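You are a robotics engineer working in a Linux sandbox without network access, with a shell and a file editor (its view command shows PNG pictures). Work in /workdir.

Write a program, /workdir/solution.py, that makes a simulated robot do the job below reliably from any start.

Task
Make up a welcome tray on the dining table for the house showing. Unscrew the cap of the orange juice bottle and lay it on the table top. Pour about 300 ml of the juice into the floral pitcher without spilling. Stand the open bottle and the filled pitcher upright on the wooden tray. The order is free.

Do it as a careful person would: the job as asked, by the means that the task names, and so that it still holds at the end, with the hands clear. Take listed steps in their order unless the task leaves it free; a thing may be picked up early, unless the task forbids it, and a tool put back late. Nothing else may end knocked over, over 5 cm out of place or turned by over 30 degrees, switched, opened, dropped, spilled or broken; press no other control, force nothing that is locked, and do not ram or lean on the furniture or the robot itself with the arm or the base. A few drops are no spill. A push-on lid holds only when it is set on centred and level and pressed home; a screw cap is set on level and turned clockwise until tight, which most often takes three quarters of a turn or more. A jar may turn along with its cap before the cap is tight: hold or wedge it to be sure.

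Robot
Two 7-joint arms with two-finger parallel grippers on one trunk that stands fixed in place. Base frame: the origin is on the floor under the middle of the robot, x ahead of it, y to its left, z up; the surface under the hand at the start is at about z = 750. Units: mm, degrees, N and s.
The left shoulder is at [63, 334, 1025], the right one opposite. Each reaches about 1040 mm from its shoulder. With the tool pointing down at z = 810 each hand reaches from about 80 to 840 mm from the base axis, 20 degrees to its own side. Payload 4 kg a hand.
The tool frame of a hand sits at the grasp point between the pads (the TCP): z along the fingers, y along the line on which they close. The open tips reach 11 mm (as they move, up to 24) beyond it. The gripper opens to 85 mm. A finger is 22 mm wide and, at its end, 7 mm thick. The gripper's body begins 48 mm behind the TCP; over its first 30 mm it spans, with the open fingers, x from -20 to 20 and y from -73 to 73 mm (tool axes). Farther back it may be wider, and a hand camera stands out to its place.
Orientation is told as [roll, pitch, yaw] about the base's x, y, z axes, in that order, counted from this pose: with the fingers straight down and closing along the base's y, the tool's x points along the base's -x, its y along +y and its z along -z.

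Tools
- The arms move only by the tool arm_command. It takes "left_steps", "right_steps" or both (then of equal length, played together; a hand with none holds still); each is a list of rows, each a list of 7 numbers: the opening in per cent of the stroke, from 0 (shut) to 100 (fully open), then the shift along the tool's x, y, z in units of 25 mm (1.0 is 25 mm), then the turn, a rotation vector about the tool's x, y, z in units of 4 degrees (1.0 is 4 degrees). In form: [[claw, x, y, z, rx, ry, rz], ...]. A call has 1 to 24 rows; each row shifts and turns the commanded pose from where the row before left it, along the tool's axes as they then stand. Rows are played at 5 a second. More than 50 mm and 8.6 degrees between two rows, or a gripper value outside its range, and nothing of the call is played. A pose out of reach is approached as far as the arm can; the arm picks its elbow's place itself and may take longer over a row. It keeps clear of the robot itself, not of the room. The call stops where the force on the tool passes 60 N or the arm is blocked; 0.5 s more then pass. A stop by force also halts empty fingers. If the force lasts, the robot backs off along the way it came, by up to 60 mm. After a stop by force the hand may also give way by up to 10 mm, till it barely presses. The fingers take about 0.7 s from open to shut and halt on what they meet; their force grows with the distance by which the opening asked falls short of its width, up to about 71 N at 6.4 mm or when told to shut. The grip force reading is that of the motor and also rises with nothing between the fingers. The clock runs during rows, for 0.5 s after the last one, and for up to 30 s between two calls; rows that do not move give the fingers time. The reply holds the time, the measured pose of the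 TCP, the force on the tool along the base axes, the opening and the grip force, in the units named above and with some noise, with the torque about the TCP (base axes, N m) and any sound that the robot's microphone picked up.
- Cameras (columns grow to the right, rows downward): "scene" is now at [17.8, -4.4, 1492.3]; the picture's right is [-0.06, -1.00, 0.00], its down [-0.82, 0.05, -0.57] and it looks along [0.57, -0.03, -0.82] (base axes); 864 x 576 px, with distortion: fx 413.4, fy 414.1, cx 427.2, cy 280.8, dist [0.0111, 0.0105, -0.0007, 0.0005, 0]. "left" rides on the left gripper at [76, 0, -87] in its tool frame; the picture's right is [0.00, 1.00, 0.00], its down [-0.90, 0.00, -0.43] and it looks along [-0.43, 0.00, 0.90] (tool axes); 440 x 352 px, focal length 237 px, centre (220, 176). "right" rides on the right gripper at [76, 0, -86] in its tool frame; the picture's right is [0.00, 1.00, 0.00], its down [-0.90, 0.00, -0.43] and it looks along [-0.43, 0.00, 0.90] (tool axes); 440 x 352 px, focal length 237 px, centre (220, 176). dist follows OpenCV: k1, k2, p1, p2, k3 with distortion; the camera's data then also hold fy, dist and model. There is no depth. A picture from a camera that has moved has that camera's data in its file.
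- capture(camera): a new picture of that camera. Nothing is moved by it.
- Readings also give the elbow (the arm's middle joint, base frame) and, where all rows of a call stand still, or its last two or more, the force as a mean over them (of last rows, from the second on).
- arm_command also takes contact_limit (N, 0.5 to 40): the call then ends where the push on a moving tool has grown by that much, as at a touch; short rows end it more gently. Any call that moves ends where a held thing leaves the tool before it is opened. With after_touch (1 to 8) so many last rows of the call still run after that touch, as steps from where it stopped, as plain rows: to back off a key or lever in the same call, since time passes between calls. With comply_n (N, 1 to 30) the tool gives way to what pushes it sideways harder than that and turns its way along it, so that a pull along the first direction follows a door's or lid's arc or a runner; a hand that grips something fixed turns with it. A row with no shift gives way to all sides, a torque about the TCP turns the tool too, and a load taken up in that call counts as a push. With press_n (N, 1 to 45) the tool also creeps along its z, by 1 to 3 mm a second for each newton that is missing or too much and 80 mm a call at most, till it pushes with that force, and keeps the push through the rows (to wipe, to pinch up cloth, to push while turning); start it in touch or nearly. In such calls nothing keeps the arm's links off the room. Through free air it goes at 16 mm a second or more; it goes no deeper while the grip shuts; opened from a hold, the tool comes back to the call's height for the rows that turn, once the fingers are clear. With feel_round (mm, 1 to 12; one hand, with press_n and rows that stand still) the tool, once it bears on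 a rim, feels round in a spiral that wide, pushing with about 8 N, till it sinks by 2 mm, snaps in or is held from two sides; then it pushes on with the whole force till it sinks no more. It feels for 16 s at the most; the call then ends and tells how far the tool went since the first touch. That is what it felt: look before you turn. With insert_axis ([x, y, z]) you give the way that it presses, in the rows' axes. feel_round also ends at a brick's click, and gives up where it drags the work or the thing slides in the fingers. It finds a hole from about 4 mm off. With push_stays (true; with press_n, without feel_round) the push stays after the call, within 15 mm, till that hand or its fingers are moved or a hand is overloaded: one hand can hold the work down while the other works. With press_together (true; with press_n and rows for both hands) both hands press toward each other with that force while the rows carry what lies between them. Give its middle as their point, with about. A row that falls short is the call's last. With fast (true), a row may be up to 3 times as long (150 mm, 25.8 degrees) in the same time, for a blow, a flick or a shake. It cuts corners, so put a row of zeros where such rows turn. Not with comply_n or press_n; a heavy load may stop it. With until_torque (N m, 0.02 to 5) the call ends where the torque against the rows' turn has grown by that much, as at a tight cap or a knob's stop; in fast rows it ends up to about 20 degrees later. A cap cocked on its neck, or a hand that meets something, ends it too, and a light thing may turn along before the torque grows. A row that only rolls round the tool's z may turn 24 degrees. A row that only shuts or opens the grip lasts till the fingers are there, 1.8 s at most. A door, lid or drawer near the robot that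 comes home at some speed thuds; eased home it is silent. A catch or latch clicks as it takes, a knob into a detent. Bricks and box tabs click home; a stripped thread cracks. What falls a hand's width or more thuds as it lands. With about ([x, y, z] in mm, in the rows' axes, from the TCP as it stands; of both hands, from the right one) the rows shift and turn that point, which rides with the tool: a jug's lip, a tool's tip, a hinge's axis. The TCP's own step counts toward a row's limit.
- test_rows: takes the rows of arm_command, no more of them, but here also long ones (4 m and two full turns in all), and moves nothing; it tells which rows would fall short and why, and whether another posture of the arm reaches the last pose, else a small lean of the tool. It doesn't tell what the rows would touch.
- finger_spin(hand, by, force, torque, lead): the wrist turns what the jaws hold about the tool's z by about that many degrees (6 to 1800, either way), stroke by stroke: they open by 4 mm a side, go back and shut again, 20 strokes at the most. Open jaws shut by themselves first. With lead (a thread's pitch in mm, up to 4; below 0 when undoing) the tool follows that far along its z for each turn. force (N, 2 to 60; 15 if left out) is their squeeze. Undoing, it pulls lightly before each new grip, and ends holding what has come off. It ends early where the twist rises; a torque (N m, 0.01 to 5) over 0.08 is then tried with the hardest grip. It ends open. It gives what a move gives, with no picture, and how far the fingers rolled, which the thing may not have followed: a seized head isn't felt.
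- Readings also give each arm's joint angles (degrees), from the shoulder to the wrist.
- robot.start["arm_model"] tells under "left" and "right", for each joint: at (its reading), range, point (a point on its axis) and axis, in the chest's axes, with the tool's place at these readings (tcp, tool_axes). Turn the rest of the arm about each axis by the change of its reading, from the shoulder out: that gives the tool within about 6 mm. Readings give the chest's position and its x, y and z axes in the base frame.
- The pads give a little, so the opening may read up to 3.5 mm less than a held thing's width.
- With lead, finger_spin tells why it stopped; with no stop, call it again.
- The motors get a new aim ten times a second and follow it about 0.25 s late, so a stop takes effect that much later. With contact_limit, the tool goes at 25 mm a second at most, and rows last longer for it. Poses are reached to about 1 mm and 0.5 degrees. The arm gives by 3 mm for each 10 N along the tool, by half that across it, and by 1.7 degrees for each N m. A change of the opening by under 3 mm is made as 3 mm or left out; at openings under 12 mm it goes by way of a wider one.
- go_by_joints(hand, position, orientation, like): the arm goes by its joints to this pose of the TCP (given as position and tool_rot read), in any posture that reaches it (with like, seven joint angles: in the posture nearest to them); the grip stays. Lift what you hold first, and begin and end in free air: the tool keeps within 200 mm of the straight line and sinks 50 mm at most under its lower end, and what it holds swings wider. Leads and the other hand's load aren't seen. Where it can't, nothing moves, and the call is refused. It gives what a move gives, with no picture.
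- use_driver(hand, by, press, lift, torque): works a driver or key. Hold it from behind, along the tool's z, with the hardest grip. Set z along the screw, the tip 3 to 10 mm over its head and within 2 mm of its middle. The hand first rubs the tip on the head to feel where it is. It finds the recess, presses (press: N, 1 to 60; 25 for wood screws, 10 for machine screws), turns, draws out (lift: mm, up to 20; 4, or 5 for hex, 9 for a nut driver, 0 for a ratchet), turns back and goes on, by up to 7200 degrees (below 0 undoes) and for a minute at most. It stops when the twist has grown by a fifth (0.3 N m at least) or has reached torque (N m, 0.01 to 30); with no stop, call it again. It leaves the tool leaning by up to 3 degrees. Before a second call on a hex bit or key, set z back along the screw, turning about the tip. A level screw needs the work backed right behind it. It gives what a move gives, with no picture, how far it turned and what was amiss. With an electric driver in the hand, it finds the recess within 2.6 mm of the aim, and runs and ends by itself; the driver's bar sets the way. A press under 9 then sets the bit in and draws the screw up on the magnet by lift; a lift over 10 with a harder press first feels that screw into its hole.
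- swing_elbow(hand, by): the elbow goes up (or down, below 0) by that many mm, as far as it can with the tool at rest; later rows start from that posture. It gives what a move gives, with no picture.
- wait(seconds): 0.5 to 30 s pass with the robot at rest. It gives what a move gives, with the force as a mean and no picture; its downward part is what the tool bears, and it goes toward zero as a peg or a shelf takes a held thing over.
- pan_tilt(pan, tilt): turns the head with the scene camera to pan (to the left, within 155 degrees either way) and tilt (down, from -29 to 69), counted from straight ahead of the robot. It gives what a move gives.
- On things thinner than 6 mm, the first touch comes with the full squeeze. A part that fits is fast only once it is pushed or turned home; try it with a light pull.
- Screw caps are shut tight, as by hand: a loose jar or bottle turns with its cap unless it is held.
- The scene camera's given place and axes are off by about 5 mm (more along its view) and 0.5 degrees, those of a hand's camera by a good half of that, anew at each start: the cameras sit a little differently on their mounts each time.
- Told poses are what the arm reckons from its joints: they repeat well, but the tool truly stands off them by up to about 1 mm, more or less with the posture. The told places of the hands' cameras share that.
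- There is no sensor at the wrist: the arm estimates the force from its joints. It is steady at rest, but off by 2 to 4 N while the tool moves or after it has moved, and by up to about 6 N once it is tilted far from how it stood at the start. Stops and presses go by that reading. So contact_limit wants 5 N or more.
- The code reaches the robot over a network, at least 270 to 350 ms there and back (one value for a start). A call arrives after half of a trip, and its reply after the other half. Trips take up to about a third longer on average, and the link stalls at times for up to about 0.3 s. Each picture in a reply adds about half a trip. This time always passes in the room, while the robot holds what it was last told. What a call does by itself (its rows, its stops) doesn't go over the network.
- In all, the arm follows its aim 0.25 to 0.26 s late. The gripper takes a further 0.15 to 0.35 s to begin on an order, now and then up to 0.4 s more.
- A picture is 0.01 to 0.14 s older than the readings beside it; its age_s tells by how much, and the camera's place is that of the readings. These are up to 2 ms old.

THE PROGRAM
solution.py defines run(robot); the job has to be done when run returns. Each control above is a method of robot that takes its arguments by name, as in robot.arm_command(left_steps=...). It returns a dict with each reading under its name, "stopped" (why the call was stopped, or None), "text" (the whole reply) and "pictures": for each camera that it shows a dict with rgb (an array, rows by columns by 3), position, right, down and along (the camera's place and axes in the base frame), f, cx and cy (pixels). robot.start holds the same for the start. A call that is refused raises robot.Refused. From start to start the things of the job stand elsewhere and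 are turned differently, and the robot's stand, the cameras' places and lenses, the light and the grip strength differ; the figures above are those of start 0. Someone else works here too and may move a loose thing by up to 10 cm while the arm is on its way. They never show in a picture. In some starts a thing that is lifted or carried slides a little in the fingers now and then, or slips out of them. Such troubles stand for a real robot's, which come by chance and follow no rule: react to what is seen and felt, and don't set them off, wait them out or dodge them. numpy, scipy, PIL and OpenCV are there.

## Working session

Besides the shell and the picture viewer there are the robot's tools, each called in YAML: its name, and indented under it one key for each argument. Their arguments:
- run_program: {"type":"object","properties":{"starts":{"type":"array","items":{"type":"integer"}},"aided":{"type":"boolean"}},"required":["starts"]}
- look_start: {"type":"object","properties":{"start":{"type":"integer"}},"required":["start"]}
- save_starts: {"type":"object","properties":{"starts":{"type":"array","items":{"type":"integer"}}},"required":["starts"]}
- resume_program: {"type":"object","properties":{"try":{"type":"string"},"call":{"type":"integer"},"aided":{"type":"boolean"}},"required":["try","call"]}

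Start 0 reads:
time: 0.0
left_position: [460.0, 25.0, 1146.1]
left_tool_rot: [0.0, 0.0, 0.1]
left_force: [0.0, 0.0, 0.0]
left_ft_torque: [0.0, 0.0, 0.0]
left_grip_width: 85.3
left_grip_force: 0.1
left_joint angles: [37.1, 27.4, -0.2, 52.1, 0.1, 100.4, 142.7]
left_elbow: [217.9, 217.0, 1398.0]
right_position: [296.4, -231.5, 1223.8]
right_tool_rot: [0.0, 0.0, 0.0]
right_force: [0.0, 0.0, 0.0]
right_ft_torque: [0.0, 0.0, 0.0]
right_grip_width: 85.3
right_grip_force: 0.0
right_joint angles: [64.5, -8.8, 33.3, 80.4, 5.0, 107.0, 150.0]
right_elbow: [39.0, -388.2, 1441.2]
chest position: [0.0, 0.1, 1024.9]
chest axes: [[1.0, 0.0, 0.0], [0.0, 1.0, 0.0], [0.0, 0.0, 1.0]]
head pan, tilt: [-3.4, 55.2]
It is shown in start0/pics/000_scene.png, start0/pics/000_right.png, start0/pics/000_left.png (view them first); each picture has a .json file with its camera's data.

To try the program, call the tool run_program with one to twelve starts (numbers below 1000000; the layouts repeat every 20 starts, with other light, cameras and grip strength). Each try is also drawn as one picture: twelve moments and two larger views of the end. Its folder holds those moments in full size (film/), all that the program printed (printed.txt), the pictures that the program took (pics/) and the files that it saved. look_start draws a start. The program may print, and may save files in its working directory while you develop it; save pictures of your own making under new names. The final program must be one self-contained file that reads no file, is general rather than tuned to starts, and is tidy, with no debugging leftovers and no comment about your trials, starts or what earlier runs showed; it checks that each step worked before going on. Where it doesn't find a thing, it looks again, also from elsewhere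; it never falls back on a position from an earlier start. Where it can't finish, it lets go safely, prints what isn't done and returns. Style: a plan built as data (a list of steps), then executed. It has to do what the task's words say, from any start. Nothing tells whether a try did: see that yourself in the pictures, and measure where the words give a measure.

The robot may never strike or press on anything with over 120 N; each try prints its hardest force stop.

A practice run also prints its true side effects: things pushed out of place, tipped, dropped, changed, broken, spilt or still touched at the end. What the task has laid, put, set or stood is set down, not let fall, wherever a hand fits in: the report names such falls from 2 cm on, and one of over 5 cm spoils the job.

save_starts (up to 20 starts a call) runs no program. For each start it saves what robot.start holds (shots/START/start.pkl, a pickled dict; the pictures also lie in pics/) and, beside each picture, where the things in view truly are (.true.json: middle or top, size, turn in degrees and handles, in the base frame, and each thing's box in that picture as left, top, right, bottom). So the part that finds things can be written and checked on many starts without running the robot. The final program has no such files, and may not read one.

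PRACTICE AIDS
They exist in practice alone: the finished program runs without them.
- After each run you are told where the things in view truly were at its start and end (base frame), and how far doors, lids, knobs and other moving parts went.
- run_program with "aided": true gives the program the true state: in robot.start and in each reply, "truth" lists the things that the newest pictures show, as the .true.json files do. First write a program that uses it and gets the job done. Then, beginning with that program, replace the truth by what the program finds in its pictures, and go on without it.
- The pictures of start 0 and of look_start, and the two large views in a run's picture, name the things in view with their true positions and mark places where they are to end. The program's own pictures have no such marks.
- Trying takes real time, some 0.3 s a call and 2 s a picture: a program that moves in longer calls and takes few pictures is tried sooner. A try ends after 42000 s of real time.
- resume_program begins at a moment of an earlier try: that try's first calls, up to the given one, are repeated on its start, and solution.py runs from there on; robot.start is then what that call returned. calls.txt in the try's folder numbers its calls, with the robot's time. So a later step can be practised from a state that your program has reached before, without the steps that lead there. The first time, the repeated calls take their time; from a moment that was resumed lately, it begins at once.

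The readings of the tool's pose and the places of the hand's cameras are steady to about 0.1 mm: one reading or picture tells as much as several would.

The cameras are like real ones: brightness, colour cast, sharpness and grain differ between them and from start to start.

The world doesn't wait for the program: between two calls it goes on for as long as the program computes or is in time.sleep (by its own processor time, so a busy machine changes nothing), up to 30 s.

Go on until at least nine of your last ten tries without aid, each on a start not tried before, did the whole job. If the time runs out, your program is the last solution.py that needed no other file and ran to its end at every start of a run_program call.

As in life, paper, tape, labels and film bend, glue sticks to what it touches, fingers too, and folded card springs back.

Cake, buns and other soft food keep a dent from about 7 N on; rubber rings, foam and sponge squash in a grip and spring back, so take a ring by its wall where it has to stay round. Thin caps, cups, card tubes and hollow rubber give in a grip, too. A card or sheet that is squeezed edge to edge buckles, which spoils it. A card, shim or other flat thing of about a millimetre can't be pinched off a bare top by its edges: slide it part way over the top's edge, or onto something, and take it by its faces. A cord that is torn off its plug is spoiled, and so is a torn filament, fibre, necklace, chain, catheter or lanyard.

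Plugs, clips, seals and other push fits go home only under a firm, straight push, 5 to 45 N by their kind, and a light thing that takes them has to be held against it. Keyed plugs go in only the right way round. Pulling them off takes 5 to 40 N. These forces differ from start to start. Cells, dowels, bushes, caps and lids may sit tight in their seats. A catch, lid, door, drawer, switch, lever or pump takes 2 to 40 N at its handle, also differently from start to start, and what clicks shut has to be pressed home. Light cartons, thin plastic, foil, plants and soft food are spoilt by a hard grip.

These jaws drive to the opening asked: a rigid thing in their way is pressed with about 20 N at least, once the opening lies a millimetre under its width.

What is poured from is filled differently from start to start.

```bash
cd /workdir; ls -laR . | head -50; cat start0/pics/*.json; nproc; free -g; python3 -V; pip list 2>/dev/null
```

```text
.:
total 16
drwxr-xr-x  4 agent agent 4096 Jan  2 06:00 .
drwxr-xr-x 22 root  root  4096 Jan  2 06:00 ..
drwxr-xr-x  2 agent agent 4096 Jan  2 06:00 pics
drwxr-xr-x  3 agent agent 4096 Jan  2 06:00 start0

./pics:
total 8
drwxr-xr-x 2 agent agent 4096 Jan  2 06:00 .
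drwxr-xr-x 4 agent agent 4096 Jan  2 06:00 ..

./start0:
total 12
drwxr-xr-x 3 agent agent 4096 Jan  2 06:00 .
drwxr-xr-x 4 agent agent 4096 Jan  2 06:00 ..
drwxr-xr-x 2 agent agent 4096 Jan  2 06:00 pics

./start0/pics:
total 1108
drwxr-xr-x 2 agent agent   4096 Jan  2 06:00 .
drwxr-xr-x 3 agent agent   4096 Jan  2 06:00 ..
-rw-r--r-- 1 agent agent    194 Jan  1  1970 000_left.json
-rw-r--r-- 1 agent agent 232928 Jan  1  1970 000_left.png
-rw-r--r-- 1 agent agent    196 Jan  1  1970 000_right.json
-rw-r--r-- 1 agent agent 198380 Jan  1  1970 000_right.png
-rw-r--r-- 1 agent agent    273 Jan  1  1970 000_scene.json
-rw-r--r-- 1 agent agent 676903 Jan  1  1970 000_scene.png
{"position": [383.4, 23.5, 1233.9], "right": [-0.0028, 1.0, -0.0015], "down": [0.9025, 0.0032, 0.4306], "along": [0.4306, -0.0002, -0.9026], "f": 237.3, "cx": 220.0, "cy": 176.0, "age_s": 0.032}{"position": [219.9, -230.7, 1309.3], "right": [-0.0011, 1.0, -0.0013], "down": [0.9029, 0.0015, 0.4298], "along": [0.4298, -0.0008, -0.9029], "f": 237.3, "cx": 220.0, "cy": 176.0, "age_s": 0.026}{"position": [17.8, -4.4, 1492.3], "right": [-0.0596, -0.9982, 0.0], "down": [-0.8192, 0.0489, -0.5714], "along": [0.5703, -0.0341, -0.8207], "f": 413.4, "cx": 427.2, "cy": 280.8, "fy": 414.1, "dist": [0.0111, 0.0105, -0.0007, 0.0005, 0], "model": "radial", "age_s": 0.031}2
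               total        used        free      shared  buff/cache   available
Mem:               3           0           3           0           0           3
Swap:              0           0           0
Python 3.13.15
```

View /workdir/start0/pics/000_scene.png

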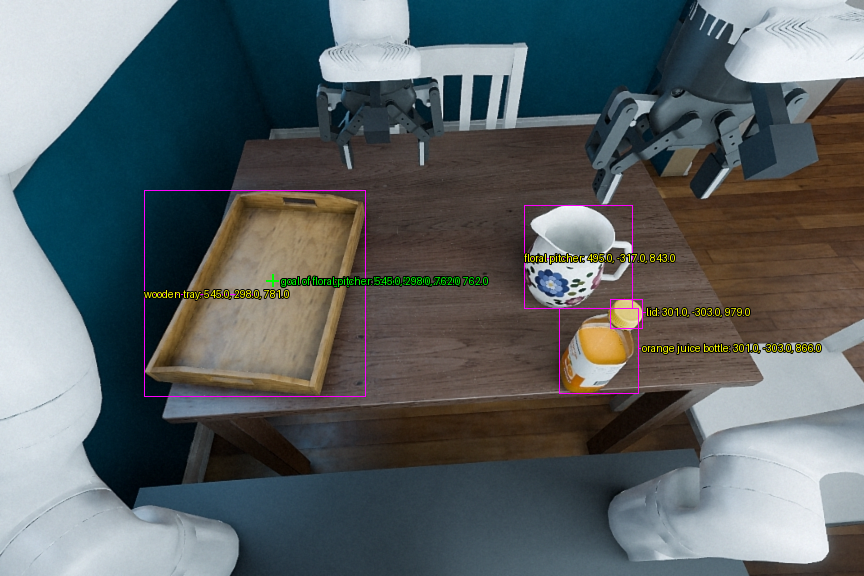

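View /workdir/start0/pics/000_left.png

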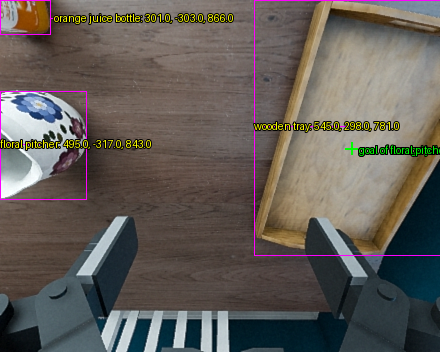

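View /workdir/start0/pics/000_right.png

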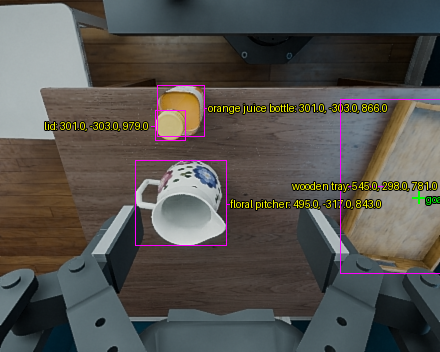

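save_starts:
  starts: [0,1,2,3,4,5,6,7,8,9,10,11,12,13,14,15,16,17,18,19]

```text
shots/0: start.pkl, pics/000_scene.true.json, pics/000_right.true.json, pics/000_left.true.json
shots/1: start.pkl, pics/000_scene.true.json, pics/000_right.true.json, pics/000_left.true.json
shots/2: start.pkl, pics/000_scene.true.json, pics/000_right.true.json, pics/000_left.true.json
shots/3: start.pkl, pics/000_scene.true.json, pics/000_right.true.json, pics/000_left.true.json
shots/4: start.pkl, pics/000_scene.true.json, pics/000_right.true.json, pics/000_left.true.json
shots/5: start.pkl, pics/000_scene.true.json, pics/000_right.true.json, pics/000_left.true.json
shots/6: start.pkl, pics/000_scene.true.json, pics/000_right.true.json, pics/000_left.true.json
shots/7: start.pkl, pics/000_scene.true.json, pics/000_right.true.json, pics/000_left.true.json
shots/8: start.pkl, pics/000_scene.true.json, pics/000_right.true.json, pics/000_left.true.json
shots/9: start.pkl, pics/000_scene.true.json, pics/000_right.true.json, pics/000_left.true.json
shots/10: start.pkl, pics/000_scene.true.json, pics/000_right.true.json, pics/000_left.true.json
shots/11: start.pkl, pics/000_scene.true.json, pics/000_right.true.json, pics/000_left.true.json
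shots/12: start.pkl, pics/000_scene.true.json, pics/000_right.true.json, pics/000_left.true.json
shots/13: start.pkl, pics/000_scene.true.json, pics/000_right.true.json, pics/000_left.true.json
shots/14: start.pkl, pics/000_scene.true.json, pics/000_right.true.json, pics/000_left.true.json
shots/15: start.pkl, pics/000_scene.true.json, pics/000_right.true.json, pics/000_left.true.json
shots/16: start.pkl, pics/000_scene.true.json, pics/000_right.true.json, pics/000_left.true.json
shots/17: start.pkl, pics/000_scene.true.json, pics/000_right.true.json, pics/000_left.true.json
shots/18: start.pkl, pics/000_scene.true.json, pics/000_right.true.json, pics/000_left.true.json
shots/19: start.pkl, pics/000_scene.true.json, pics/000_right.true.json, pics/000_left.true.json
```

```bash
cd /workdir; ls -R shots/0; cat shots/0/pics/*.true.json; python3 -c "
import pickle,numpy as np
d=pickle.load(open('shots/0/start.pkl','rb'))
for k,v in d.items():
    if k=='pictures':
        for c,p in v.items(): print(c,{a:(b if a!='rgb' else b.shape) for a,b in p.items()})
    else: print(k,':',v)
import cv2,scipy,PIL
print(cv2.__version__,scipy.__version__,np.__version__)
"; python3 -c "import matplotlib; print(matplotlib.__version__)"; python3 -c "import mujoco"; python3 -c "import sklearn"
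```

```text
shots/0:
pics
start.pkl

shots/0/pics:
000_left.json
000_left.png
000_left.true.json
000_right.json
000_right.png
000_right.true.json
000_scene.json
000_scene.png
000_scene.true.json
{"time_s": 0.0, "things": [{"name": "orange juice bottle", "centre": [301.0, -303.0, 866.0], "size": [74.0, 74.0, 233.0], "yaw": 178.0, "tilt": 0, "foot_top_z": [750.0, 983.0], "box": [0, 0, 50, 34]}, {"name": "dining table top", "top": [670.0, -90.0, 750.0], "size": [1084.0, 784.0], "yaw": 90.0}, {"name": "floral pitcher", "centre": [495.0, -317.0, 843.0], "size": [200.0, 146.0, 186.0], "yaw": -105.0, "tilt": 0, "foot_top_z": [750.0, 936.0], "box": [0, 91, 86, 199]}, {"name": "wooden tray", "centre": [545.0, 298.0, 781.0], "size": [460.0, 310.0, 62.0], "yaw": -9.0, "tilt": 0, "foot_top_z": [750.0, 812.0], "handles": [[323.0, 334.0, 806.0], [767.0, 262.0, 806.0]], "box": [254, 0, 440, 255]}, {"name": "lid", "centre": [301.0, -303.0, 979.0], "size": [41.0, 41.0, 15.0], "yaw": 178.0, "tilt": 0, "foot_top_z": [971.0, 986.0]}]}{"time_s": 0.0, "things": [{"name": "orange juice bottle", "centre": [301.0, -303.0, 866.0], "size": [74.0, 74.0, 233.0], "yaw": 178.0, "tilt": 0, "foot_top_z": [750.0, 983.0], "box": [157, 85, 204, 136]}, {"name": "dining table top", "top": [670.0, -90.0, 750.0], "size": [1084.0, 784.0], "yaw": 90.0}, {"name": "floral pitcher", "centre": [495.0, -317.0, 843.0], "size": [200.0, 146.0, 186.0], "yaw": -105.0, "tilt": 0, "foot_top_z": [750.0, 936.0], "box": [135, 160, 226, 245]}, {"name": "wooden tray", "centre": [545.0, 298.0, 781.0], "size": [460.0, 310.0, 62.0], "yaw": -9.0, "tilt": 0, "foot_top_z": [750.0, 812.0], "handles": [[323.0, 334.0, 806.0], [767.0, 262.0, 806.0]], "box": [340, 99, 440, 273]}, {"name": "lid", "centre": [301.0, -303.0, 979.0], "size": [41.0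, 41.0, 15.0], "yaw": 178.0, "tilt": 0, "foot_top_z": [971.0, 986.0], "box": [155, 110, 185, 140]}]}{"time_s": 0.0, "things": [{"name": "orange juice bottle", "centre": [301.0, -303.0, 866.0], "size": [74.0, 74.0, 233.0], "yaw": 178.0, "tilt": 0, "foot_top_z": [750.0, 983.0], "box": [559, 308, 638, 393]}, {"name": "dining table top", "top": [670.0, -90.0, 750.0], "size": [1084.0, 784.0], "yaw": 90.0}, {"name": "floral pitcher", "centre": [495.0, -317.0, 843.0], "size": [200.0, 146.0, 186.0], "yaw": -105.0, "tilt": 0, "foot_top_z": [750.0, 936.0], "box": [524, 205, 632, 308]}, {"name": "wooden tray", "centre": [545.0, 298.0, 781.0], "size": [460.0, 310.0, 62.0], "yaw": -9.0, "tilt": 0, "foot_top_z": [750.0, 812.0], "handles": [[323.0, 334.0, 806.0], [767.0, 262.0, 806.0]], "box": [144, 190, 365, 396]}, {"name": "lid", "centre": [301.0, -303.0, 979.0], "size": [41.0, 41.0, 15.0], "yaw": 178.0, "tilt": 0, "foot_top_z": [971.0, 986.0], "box": [610, 299, 642, 328]}]}stopped : None
text : time: 0.0
left_position: [460.0, 25.0, 1146.1]
left_tool_rot: [0.0, 0.0, 0.1]
left_force: [0.0, 0.0, 0.0]
left_ft_torque: [0.0, 0.0, 0.0]
left_grip_width: 85.3
left_grip_force: 0.1
left_joint angles: [37.1, 27.4, -0.2, 52.1, 0.1, 100.4, 142.7]
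left_elbow: [217.9, 217.0, 1398.0]
right_position: [296.4, -231.5, 1223.8]
right_tool_rot: [0.0, 0.0, 0.0]
right_force: [0.0, 0.0, 0.0]
right_ft_torque: [0.0, 0.0, 0.0]
right_grip_width: 85.3
right_grip_force: 0.0
right_joint angles: [64.5, -8.8, 33.3, 80.4, 5.0, 107.0, 150.0]
right_elbow: [39.0, -388.2, 1441.2]
chest position: [0.0, 0.1, 1024.9]
chest axes: [[1.0, 0.0, 0.0], [0.0, 1.0, 0.0], [0.0, 0.0, 1.0]]
head pan, tilt: [-3.4, 55.2]
time : 0.0
left_position : [460.0, 25.0, 1146.1]
left_tool_rot : [0.0, 0.0, 0.1]
left_force : [0.0, 0.0, 0.0]
left_ft_torque : [0.0, 0.0, 0.0]
left_grip_width : 85.3
left_grip_force : 0.1
left_joint angles : [37.1, 27.4, -0.2, 52.1, 0.1, 100.4, 142.7]
left_elbow : [217.9, 217.0, 1398.0]
right_position : [296.4, -231.5, 1223.8]
right_tool_rot : [0.0, 0.0, 0.0]
right_force : [0.0, 0.0, 0.0]
right_ft_torque : [0.0, 0.0, 0.0]
right_grip_width : 85.3
right_grip_force : 0.0
right_joint angles : [64.5, -8.8, 33.3, 80.4, 5.0, 107.0, 150.0]
right_elbow : [39.0, -388.2, 1441.2]
chest position : [0.0, 0.1, 1024.9]
chest axes : [[1.0, 0.0, 0.0], [0.0, 1.0, 0.0], [0.0, 0.0, 1.0]]
head pan, tilt : [-3.4, 55.2]
scene {'position': array([  17.8,   -4.4, 1492.3]), 'right': array([-0.0596, -0.9982,  0.    ]), 'down': array([-0.8192,  0.0489, -0.5714]), 'along': array([ 0.5703, -0.0341, -0.8207]), 'f': 413.4, 'cx': 427.2, 'cy': 280.8, 'fy': 414.1, 'dist': array([ 0.0111,  0.0105, -0.0007,  0.0005,  0.    ]), 'model': 'radial', 'age_s': 0.031, 'rgb': (576, 864, 3)}
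right {'position': array([ 219.9, -230.7, 1309.3]), 'right': array([-0.0011,  1.    , -0.0013]), 'down': array([0.9029, 0.0015, 0.4298]), 'along': array([ 4.298e-01, -8.000e-04, -9.029e-01]), 'f': 237.3, 'cx': 220.0, 'cy': 176.0, 'age_s': 0.026, 'rgb': (352, 440, 3)}
left {'position': array([ 383.4,   23.5, 1233.9]), 'right': array([-0.0028,  1.    , -0.0015]), 'down': array([0.9025, 0.0032, 0.4306]), 'along': array([ 4.306e-01, -2.000e-04, -9.026e-01]), 'f': 237.3, 'cx': 220.0, 'cy': 176.0, 'age_s': 0.032, 'rgb': (352, 440, 3)}
arm_model : {'left': {'at': [37.09, 27.42, -0.2, 52.1, 0.1, 100.44, 142.65], 'range': [[-175.0, 175.0], [-126.0, 126.0], [-175.0, 175.0], [2.0, 145.0], [-175.0, 175.0], [-117.0, 117.0], [-175.0, 175.0]], 'point': [[60.0, 330.0, -128.4], [63.2, 334.3, 0.0], [144.4, 281.0, 186.7], [217.8, 217.5, 373.5], [377.1, 88.3, 411.4], [459.9, 25.1, 430.7], [459.9, 24.9, 263.3]], 'axis': [[0.0, 0.0, -1.0], [0.6031, 0.7977, 0.0], [0.3673, -0.2777, 0.8877], [0.6056, 0.7958, -0.0016], [0.7827, -0.5952, 0.182], [0.6053, 0.796, 0.0001], [0.0006, -0.0004, -1.0]], 'slides': [False, False, False, False, False, False, False], 'tcp': [460.0, 24.9, 121.2], 'tool_axes': [[-1.0, -0.0017, -0.0006], [-0.0017, 1.0, -0.0004], [0.0006, -0.0004, -1.0]]}, 'right': {'at': [64.46, -8.81, 33.25, 80.39, 5.04, 106.95, 149.95], 'range': [[-175.0, 175.0], [-126.0, 126.0], [-175.0, 175.0], [2.0, 145.0], [-175.0, 175.0], [-117.0, 117.0], [-175.0, 175.0]], 'point': [[60.0, -330.0, -128.4], [64.9, -332.3, 0.0], [56.7, -364.1, 207.9], [39.5, -387.8, 416.3], [208.8, -282.5, 477.6], [296.4, -231.6, 508.4], [296.3, -231.5, 341.0]], 'axis': [[0.0, 0.0, 1.0], [-0.9023, 0.4311, 0.0], [0.066, 0.1382, -0.9882], [-0.5209, 0.8495, 0.084], [-0.8281, -0.479, -0.2913], [-0.5007, 0.8656, -0.0001], [0.0002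, 0.0003, 1.0]], 'slides': [False, False, False, False, False, False, False], 'tcp': [296.3, -231.6, 198.9], 'tool_axes': [[-1.0, 0.0, 0.0002], [0.0, 1.0, -0.0003], [-0.0002, -0.0003, -1.0]]}}
4.12.0 1.16.1 2.3.5Traceback (most recent call last):
  File "<string>", line 1, in <module>
    import matplotlib; print(matplotlib.__version__)
    ^^^^^^^^^^^^^^^^^
ModuleNotFoundError: No module named 'matplotlib'
Traceback (most recent call last):
  File "<string>", line 1, in <module>
    import sklearn
ModuleNotFoundError: No module named 'sklearn'
```

```bash
cd /workdir; mkdir -p v; python3 -c "
import cv2,numpy as np
for b in range(0,20,4):
    ims=[cv2.imread(f'shots/{i}/pics/000_scene.png') for i in range(b,b+4)]
    for k,im in enumerate(ims): cv2.putText(im,str(b+k),(10,40),0,1.3,(0,0,255),3)
    cv2.imwrite(f'v/m{b}.png',np.vstack([np.hstack(ims[:2]),np.hstack(ims[2:])]))
"
```

```text
(no output)
```

View /workdir/v/m0.png

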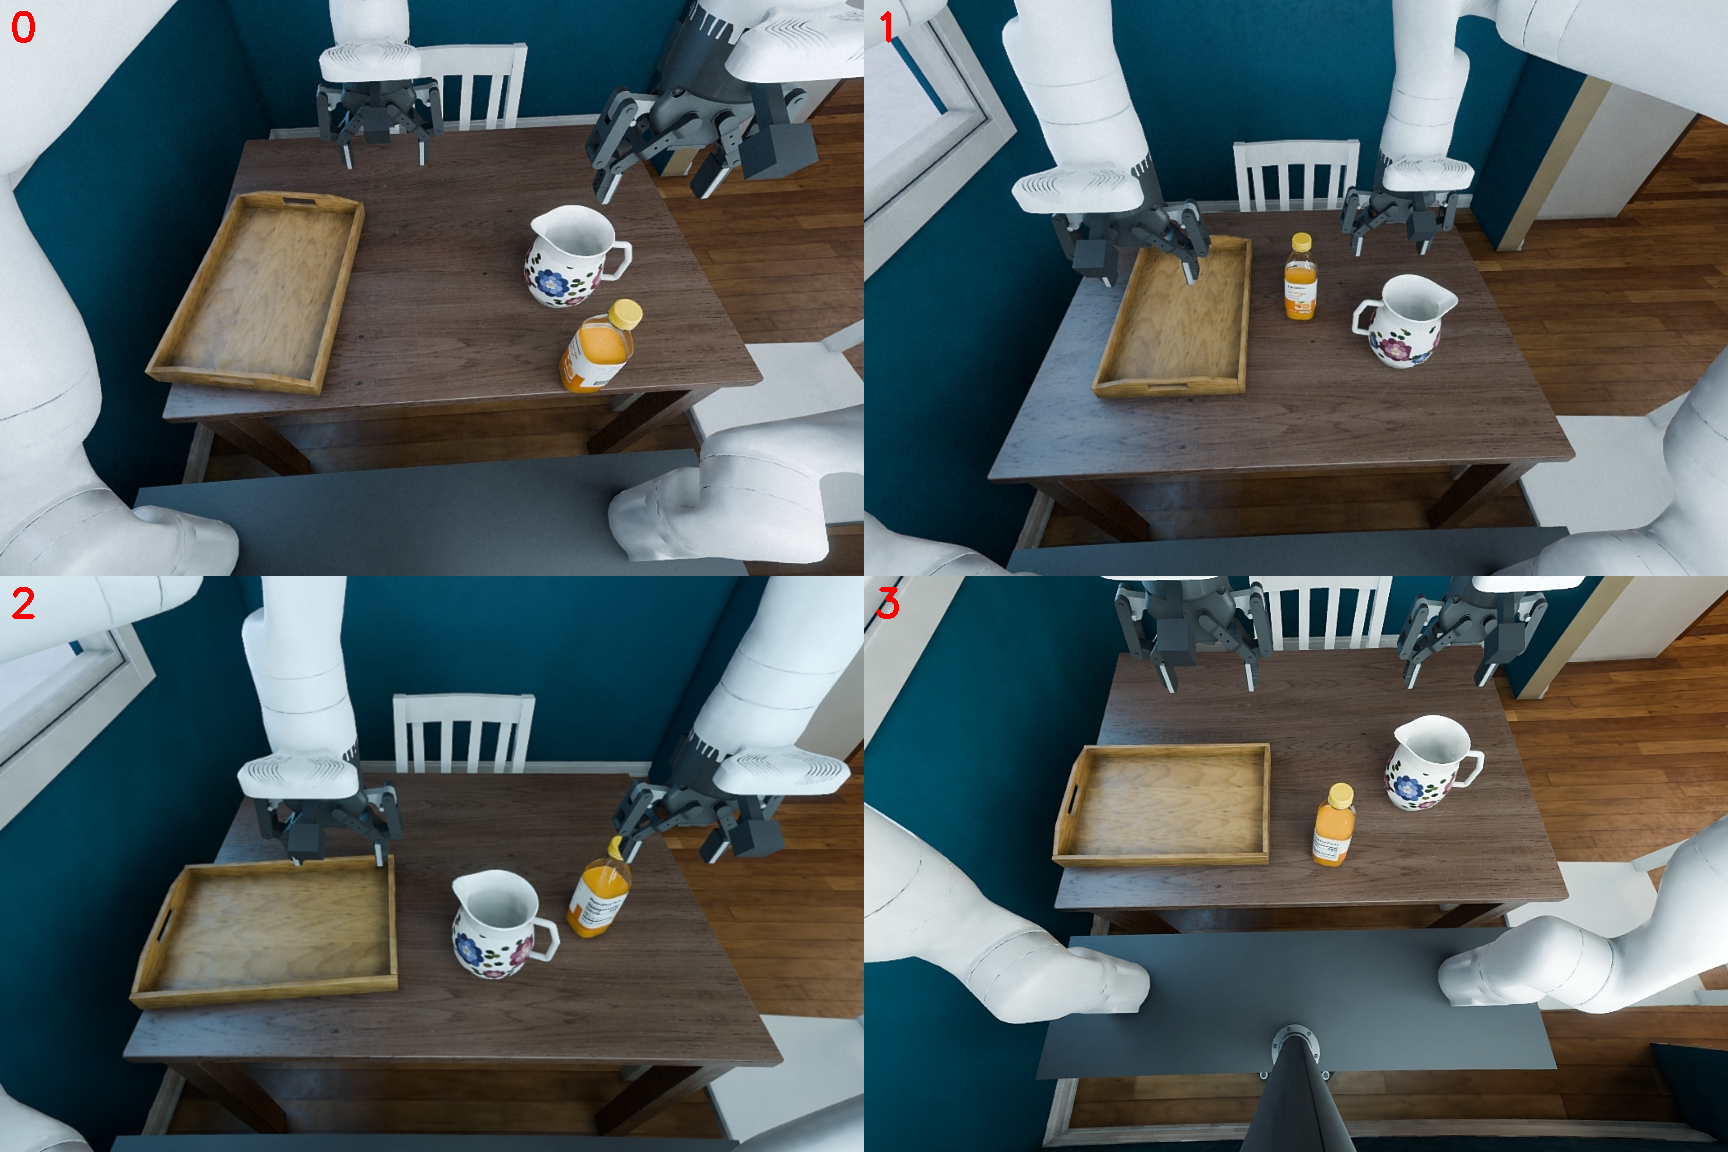

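View /workdir/v/m4.png

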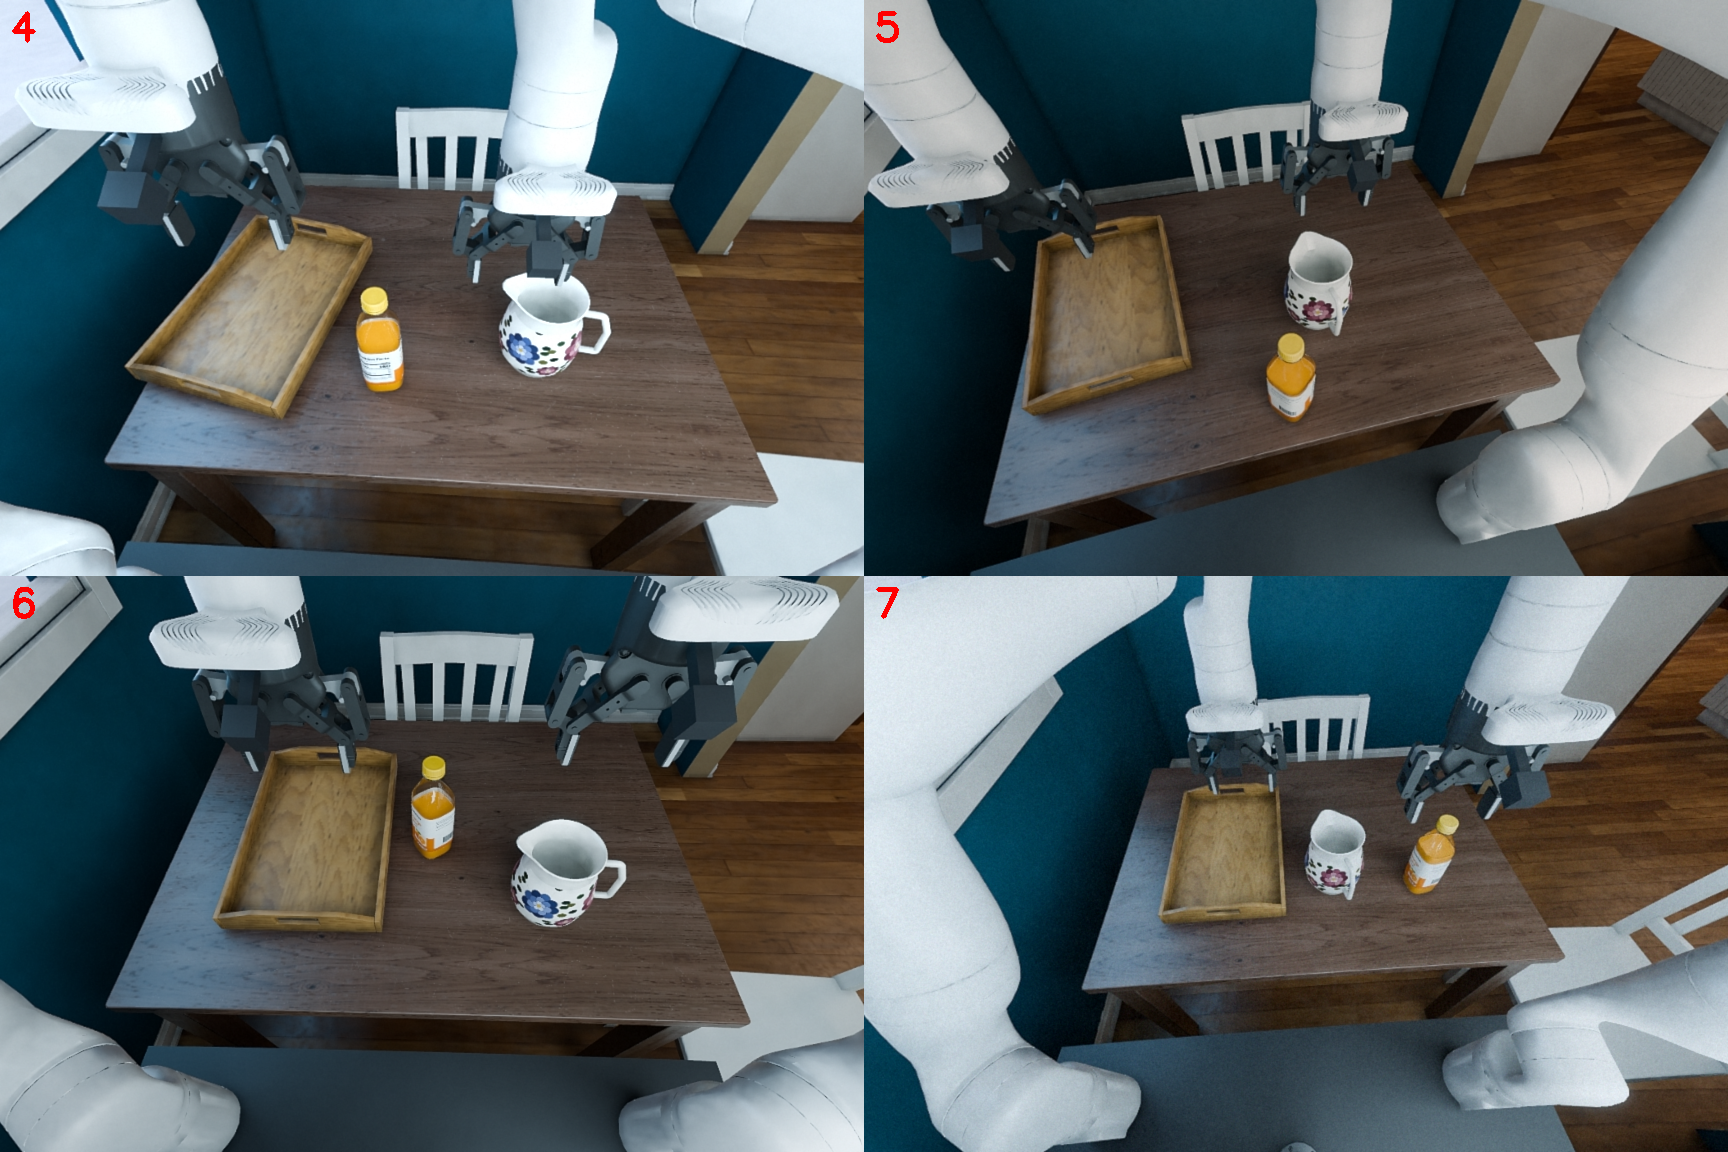

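```bash
cd /workdir; python3 -c "
import pickle,json,numpy as np
for i in range(20):
    d=pickle.load(open(f'shots/{i}/start.pkl','rb'))
    T={}
    for c in ['scene','left','right']:
        for t in json.load(open(f'shots/{i}/pics/000_{c}.true.json'))['things']: T.setdefault(t['name'],t)
    print(i,'L',d['left_position'],d['left_tool_rot'],'R',d['right_position'],d['right_tool_rot'],d['head pan, tilt'],d['chest position'], round(d['pictures']['scene']['f']))
    for n,t in T.items():
        if n!='lid':print('    ',n,t.get('centre',t.get('top')),t['size'],t['yaw'],t.get('foot_top_z'))
"
```

```text
0 L [460.0, 25.0, 1146.1] [0.0, 0.0, 0.1] R [296.4, -231.5, 1223.8] [0.0, 0.0, 0.0] [-3.4, 55.2] [0.0, 0.1, 1024.9] 413
     orange juice bottle [301.0, -303.0, 866.0] [74.0, 74.0, 233.0] 178.0 [750.0, 983.0]
     dining table top [670.0, -90.0, 750.0] [1084.0, 784.0] 90.0 None
     floral pitcher [495.0, -317.0, 843.0] [200.0, 146.0, 186.0] -105.0 [750.0, 936.0]
     wooden tray [545.0, 298.0, 781.0] [460.0, 310.0, 62.0] -9.0 [750.0, 812.0]
1 L [340.1, 158.9, 1197.1] [0.0, 0.0, 0.0] R [435.0, -148.5, 1146.4] [0.1, -0.1, 0.0] [-1.6, 46.6] [-0.0, 0.0, 1024.7] 386
     orange juice bottle [647.0, -36.0, 866.0] [74.0, 74.0, 233.0] -97.0 [750.0, 983.0]
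     dining table top [670.0, 10.0, 750.0] [1084.0, 784.0] 90.0 None
     floral pitcher [519.0, -238.0, 843.0] [200.0, 146.0, 186.0] 85.0 [750.0, 936.0]
     wooden tray [650.0, 250.0, 781.0] [460.0, 310.0, 62.0] 0.0 [750.0, 812.0]
2 L [361.6, 102.6, 1146.0] [0.0, 0.0, 0.0] R [368.5, -275.5, 1145.9] [0.0, 0.0, 0.0] [-0.1, 47.3] [-0.1, 0.0, 1024.9] 426
     orange juice bottle [541.0, -332.0, 866.0] [74.0, 74.0, 233.0] 21.0 [750.0, 983.0]
     dining table top [670.0, -40.0, 750.0] [1084.0, 784.0] 90.0 None
     floral pitcher [455.0, -133.0, 843.0] [200.0, 146.0, 186.0] -115.0 [750.0, 936.0]
     wooden tray [523.0, 297.0, 781.0] [460.0, 310.0, 62.0] 95.0 [750.0, 812.0]
3 L [365.4, 90.1, 1185.5] [0.0, 0.0, 0.0] R [409.2, -209.5, 1146.2] [0.0, 0.0, 0.0] [-0.9, 65.7] [0.2, 0.1, 1024.8] 352
     orange juice bottle [340.0, -86.0, 866.0] [74.0, 74.0, 233.0] -14.0 [750.0, 983.0]
     dining table top [620.0, -40.0, 750.0] [1084.0, 784.0] 90.0 None
     floral pitcher [489.0, -307.0, 843.0] [200.0, 146.0, 186.0] -104.0 [750.0, 936.0]
     wooden tray [468.0, 279.0, 781.0] [460.0, 310.0, 62.0] -90.0 [750.0, 812.0]
4 L [319.2, 198.7, 1232.5] [0.0, 0.1, 0.0] R [367.4, -79.7, 1146.0] [0.0, 0.0, 0.0] [3.1, 47.7] [0.2, -0.0, 1025.0] 440
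     orange juice bottle [459.0, 109.0, 866.0] [74.0, 74.0, 233.0] 9.0 [750.0, 983.0]
     dining table top [670.0, 10.0, 750.0] [1084.0, 784.0] 90.0 None
     floral pitcher [517.0, -197.0, 843.0] [200.0, 146.0, 186.0] -105.0 [750.0, 936.0]
     wooden tray [617.0, 382.0, 781.0] [460.0, 310.0, 62.0] -13.0 [750.0, 812.0]
5 L [410.8, 206.2, 1146.2] [-0.1, -0.1, -0.1] R [426.2, -172.1, 1145.8] [0.0, 0.1, -0.1] [-13.0, 51.3] [-0.1, 0.1, 1024.8] 379
     orange juice bottle [303.0, -82.0, 866.0] [74.0, 74.0, 233.0] 130.0 [750.0, 983.0]
     dining table top [620.0, -90.0, 750.0] [1084.0, 784.0] 90.0 None
     floral pitcher [486.0, -191.0, 843.0] [200.0, 146.0, 186.0] -174.0 [750.0, 936.0]
     wooden tray [636.0, 283.0, 781.0] [460.0, 310.0, 62.0] -174.0 [750.0, 812.0]
6 L [350.1, 137.9, 1200.6] [0.3, 0.1, 0.3] R [335.4, -169.5, 1228.8] [0.0, 0.1, 0.0] [1.7, 54.9] [-0.1, 0.1, 1024.8] 423
     orange juice bottle [584.0, 2.0, 866.0] [74.0, 74.0, 233.0] -145.0 [750.0, 983.0]
     floral pitcher [439.0, -237.0, 843.0] [200.0, 146.0, 186.0] -99.0 [750.0, 936.0]
     wooden tray [600.0, 250.0, 781.0] [460.0, 310.0, 62.0] 0.0 [750.0, 812.0]
7 L [456.2, 54.6, 1145.7] [0.1, -0.1, -0.1] R [307.1, -217.5, 1209.3] [0.1, -0.1, 0.0] [-3.6, 51.5] [0.3, 0.0, 1024.9] 331
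     orange juice bottle [497.0, -367.0, 866.0] [74.0, 74.0, 233.0] -168.0 [750.0, 983.0]
     dining table top [670.0, -90.0, 750.0] [1084.0, 784.0] 90.0 None
     floral pitcher [510.0, -138.0, 843.0] [200.0, 146.0, 186.0] -167.0 [750.0, 936.0]
     wooden tray [650.0, 150.0, 781.0] [460.0, 310.0, 62.0] 0.0 [750.0, 812.0]
8 L [355.3, 123.3, 1202.9] [0.0, 0.2, 0.0] R [411.7, -205.9, 1145.9] [0.1, -0.1, -0.2] [-5.2, 48.3] [0.1, -0.1, 1024.7] 408
     orange juice bottle [461.0, -289.0, 866.0] [74.0, 74.0, 233.0] 108.0 [750.0, 983.0]
     dining table top [670.0, -90.0, 750.0] [1084.0, 784.0] 90.0 None
     floral pitcher [558.0, -13.0, 843.0] [200.0, 146.0, 186.0] -177.0 [750.0, 936.0]
     wooden tray [656.0, 243.0, 781.0] [460.0, 310.0, 62.0] -178.0 [750.0, 812.0]
9 L [364.8, 88.7, 1146.4] [0.2, -0.1, -0.4] R [332.3, -175.8, 1219.3] [0.0, 0.0, 0.0] [1.4, 54.8] [0.1, 0.2, 1024.7] 365
     orange juice bottle [394.0, -25.0, 866.0] [74.0, 74.0, 233.0] -68.0 [750.0, 983.0]
     dining table top [670.0, -40.0, 750.0] [1084.0, 784.0] 90.0 None
     floral pitcher [564.0, -341.0, 843.0] [200.0, 146.0, 186.0] -18.0 [750.0, 936.0]
     wooden tray [650.0, 200.0, 781.0] [460.0, 310.0, 62.0] 0.0 [750.0, 812.0]
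10 L [362.6, 98.6, 1174.5] [0.0, -0.1, -0.1] R [377.9, -262.8, 1145.9] [0.0, -0.1, -0.1] [1.2, 53.0] [0.2, -0.1, 1024.8] 348
     orange juice bottle [395.0, -128.0, 866.0] [74.0, 74.0, 233.0] 178.0 [750.0, 983.0]
     dining table top [620.0, -40.0, 750.0] [1084.0, 784.0] 90.0 None
     floral pitcher [432.0, -335.0, 843.0] [200.0, 146.0, 186.0] -174.0 [750.0, 936.0]
     wooden tray [421.0, 261.0, 781.0] [460.0, 310.0, 62.0] -69.0 [750.0, 812.0]
11 L [357.5, 117.3, 1172.7] [0.0, 0.0, 0.0] R [417.3, -192.8, 1146.3] [0.1, -0.1, 0.0] [1.4, 52.2] [-0.1, 0.1, 1024.9] 445
     orange juice bottle [388.0, -67.0, 866.0] [74.0, 74.0, 233.0] -25.0 [750.0, 983.0]
     dining table top [670.0, 10.0, 750.0] [1084.0, 784.0] 90.0 None
     floral pitcher [605.0, -245.0, 843.0] [200.0, 146.0, 186.0] -77.0 [750.0, 936.0]
     wooden tray [650.0, 250.0, 781.0] [460.0, 310.0, 62.0] 0.0 [750.0, 812.0]
12 L [357.0, 118.4, 1145.6] [-0.1, 0.1, -0.1] R [402.7, -221.5, 1173.6] [0.0, 0.0, -0.1] [-5.3, 51.2] [-0.0, 0.0, 1024.9] 434
     orange juice bottle [484.0, -215.0, 866.0] [74.0, 74.0, 233.0] 14.0 [750.0, 983.0]
     dining table top [670.0, -40.0, 750.0] [1084.0, 784.0] 90.0 None
     floral pitcher [624.0, -117.0, 843.0] [200.0, 146.0, 186.0] -92.0 [750.0, 936.0]
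     wooden tray [650.0, 200.0, 781.0] [460.0, 310.0, 62.0] 0.0 [750.0, 812.0]
13 L [343.6, 153.6, 1220.4] [0.0, 0.0, 0.0] R [423.0, -180.2, 1145.9] [0.0, 0.0, 0.0] [-2.5, 53.6] [0.0, -0.1, 1024.9] 348
     orange juice bottle [319.0, -151.0, 866.0] [74.0, 74.0, 233.0] -3.0 [750.0, 983.0]
     dining table top [670.0, 10.0, 750.0] [1084.0, 784.0] 90.0 None
     floral pitcher [666.0, -100.0, 843.0] [200.0, 146.0, 186.0] 0.0 [750.0, 936.0]
     wooden tray [630.0, 374.0, 781.0] [460.0, 310.0, 62.0] -178.0 [750.0, 812.0]
14 L [373.0, 49.9, 1201.8] [0.0, 0.0, 0.0] R [368.0, -275.5, 1176.4] [0.0, 0.0, 0.0] [0.2, 60.8] [-0.1, 0.1, 1024.8] 353
     orange juice bottle [374.0, -218.0, 866.0] [74.0, 74.0, 233.0] -146.0 [750.0, 983.0]
     dining table top [670.0, -40.0, 750.0] [1084.0, 784.0] 90.0 None
     floral pitcher [559.0, -314.0, 843.0] [200.0, 146.0, 186.0] -53.0 [750.0, 936.0]
     wooden tray [650.0, 200.0, 781.0] [460.0, 310.0, 62.0] 0.0 [750.0, 812.0]
15 L [358.4, 114.1, 1145.9] [0.0, 0.0, 0.0] R [351.4, -133.0, 1176.3] [0.1, 0.1, 0.0] [-2.3, 57.0] [-0.1, -0.2, 1024.9] 425
     orange juice bottle [437.0, -21.0, 866.0] [74.0, 74.0, 233.0] 168.0 [750.0, 983.0]
     dining table top [670.0, -40.0, 750.0] [1084.0, 784.0] 90.0 None
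     floral pitcher [608.0, -144.0, 843.0] [200.0, 146.0, 186.0] 92.0 [750.0, 936.0]
     wooden tray [650.0, 200.0, 781.0] [460.0, 310.0, 62.0] 0.0 [750.0, 812.0]
16 L [458.7, 24.9, 1146.1] [0.0, 0.0, -0.1] R [320.2, -197.6, 1201.7] [-0.1, 0.0, 0.1] [-6.4, 59.3] [0.1, -0.1, 1024.8] 353
     orange juice bottle [373.0, -188.0, 866.0] [74.0, 74.0, 233.0] -107.0 [750.0, 983.0]
     dining table top [620.0, -90.0, 750.0] [1084.0, 784.0] 90.0 None
     floral pitcher [565.0, -290.0, 843.0] [200.0, 146.0, 186.0] 88.0 [750.0, 936.0]
     wooden tray [600.0, 150.0, 781.0] [460.0, 310.0, 62.0] 0.0 [750.0, 812.0]
17 L [375.9, 265.0, 1185.9] [0.0, 0.0, 0.0] R [365.3, -89.2, 1186.2] [0.0, 0.0, 0.0] [1.2, 59.8] [-0.0, -0.0, 1024.7] 348
     orange juice bottle [313.0, 24.0, 866.0] [74.0, 74.0, 233.0] -13.0 [750.0, 983.0]
     dining table top [670.0, -40.0, 750.0] [1084.0, 784.0] 90.0 None
     floral pitcher [423.0, -153.0, 843.0] [200.0, 146.0, 186.0] 42.0 [750.0, 936.0]
     wooden tray [590.0, 365.0, 781.0] [460.0, 310.0, 62.0] -13.0 [750.0, 812.0]
18 L [359.5, 109.4, 1146.6] [-0.1, -0.1, -0.1] R [343.9, -151.1, 1180.4] [0.0, 0.1, 0.1] [-11.2, 59.8] [0.0, 0.0, 1024.8] 347
     orange juice bottle [492.0, -149.0, 866.0] [74.0, 74.0, 233.0] -44.0 [750.0, 983.0]
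     dining table top [670.0, -40.0, 750.0] [1084.0, 784.0] 90.0 None
     floral pitcher [666.0, -150.0, 843.0] [200.0, 146.0, 186.0] 0.0 [750.0, 936.0]
     wooden tray [650.0, 200.0, 781.0] [460.0, 310.0, 62.0] 0.0 [750.0, 812.0]
19 L [341.8, 157.7, 1173.7] [-0.2, 0.0, 0.1] R [351.2, -134.1, 1201.0] [0.0, 0.0, 0.0] [-2.8, 60.6] [-0.1, 0.1, 1024.9] 378
     orange juice bottle [357.0, -5.0, 866.0] [74.0, 74.0, 233.0] 148.0 [750.0, 983.0]
     dining table top [670.0, 10.0, 750.0] [1084.0, 784.0] 90.0 None
     floral pitcher [584.0, -234.0, 843.0] [200.0, 146.0, 186.0] -45.0 [750.0, 936.0]
     wooden tray [593.0, 376.0, 781.0] [460.0, 310.0, 62.0] -173.0 [750.0, 812.0]
```

```bash
cd /workdir; python3 -c "
import cv2,numpy as np,json
ims=[]
for i in range(8,20):
    im=cv2.imread(f'shots/{i}/pics/000_scene.png'); cv2.putText(im,str(i),(10,40),0,1.3,(0,0,255),3); ims.append(cv2.resize(im,(576,384),interpolation=cv2.INTER_AREA))
cv2.imwrite('v/m8.png',np.vstack([np.hstack(ims[k:k+3]) for k in range(0,12,3)]))
for name,out,W in (('orange juice bottle','v/b.png',190),('floral pitcher','v/p.png',300)):
    cr=[]
    for i in range(20):
        im=cv2.imread(f'shots/{i}/pics/000_scene.png')
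        t=[t for t in json.load(open(f'shots/{i}/pics/000_scene.true.json'))['things'] if t['name']==name][0]
        l,tp,r,b=t['box']; cx,cy=(l+r)/2,(tp+b)/2
        h=140;w=h*W/330 if W<300 else 140
        c=cv2.getRectSubPix(im,(int(w),h),(cx,cy-3))
        c=cv2.resize(c,(W,330 if W<300 else 300),interpolation=cv2.INTER_CUBIC); cv2.putText(c,str(i),(3,20),0,0.7,(0,0,255),2); cr.append(c)
    n=10 if W<300 else 5
    cv2.imwrite(out,np.vstack([np.hstack(cr[k:k+n]) for k in range(0,20,n)]))
"
```

```text
(no output)
```

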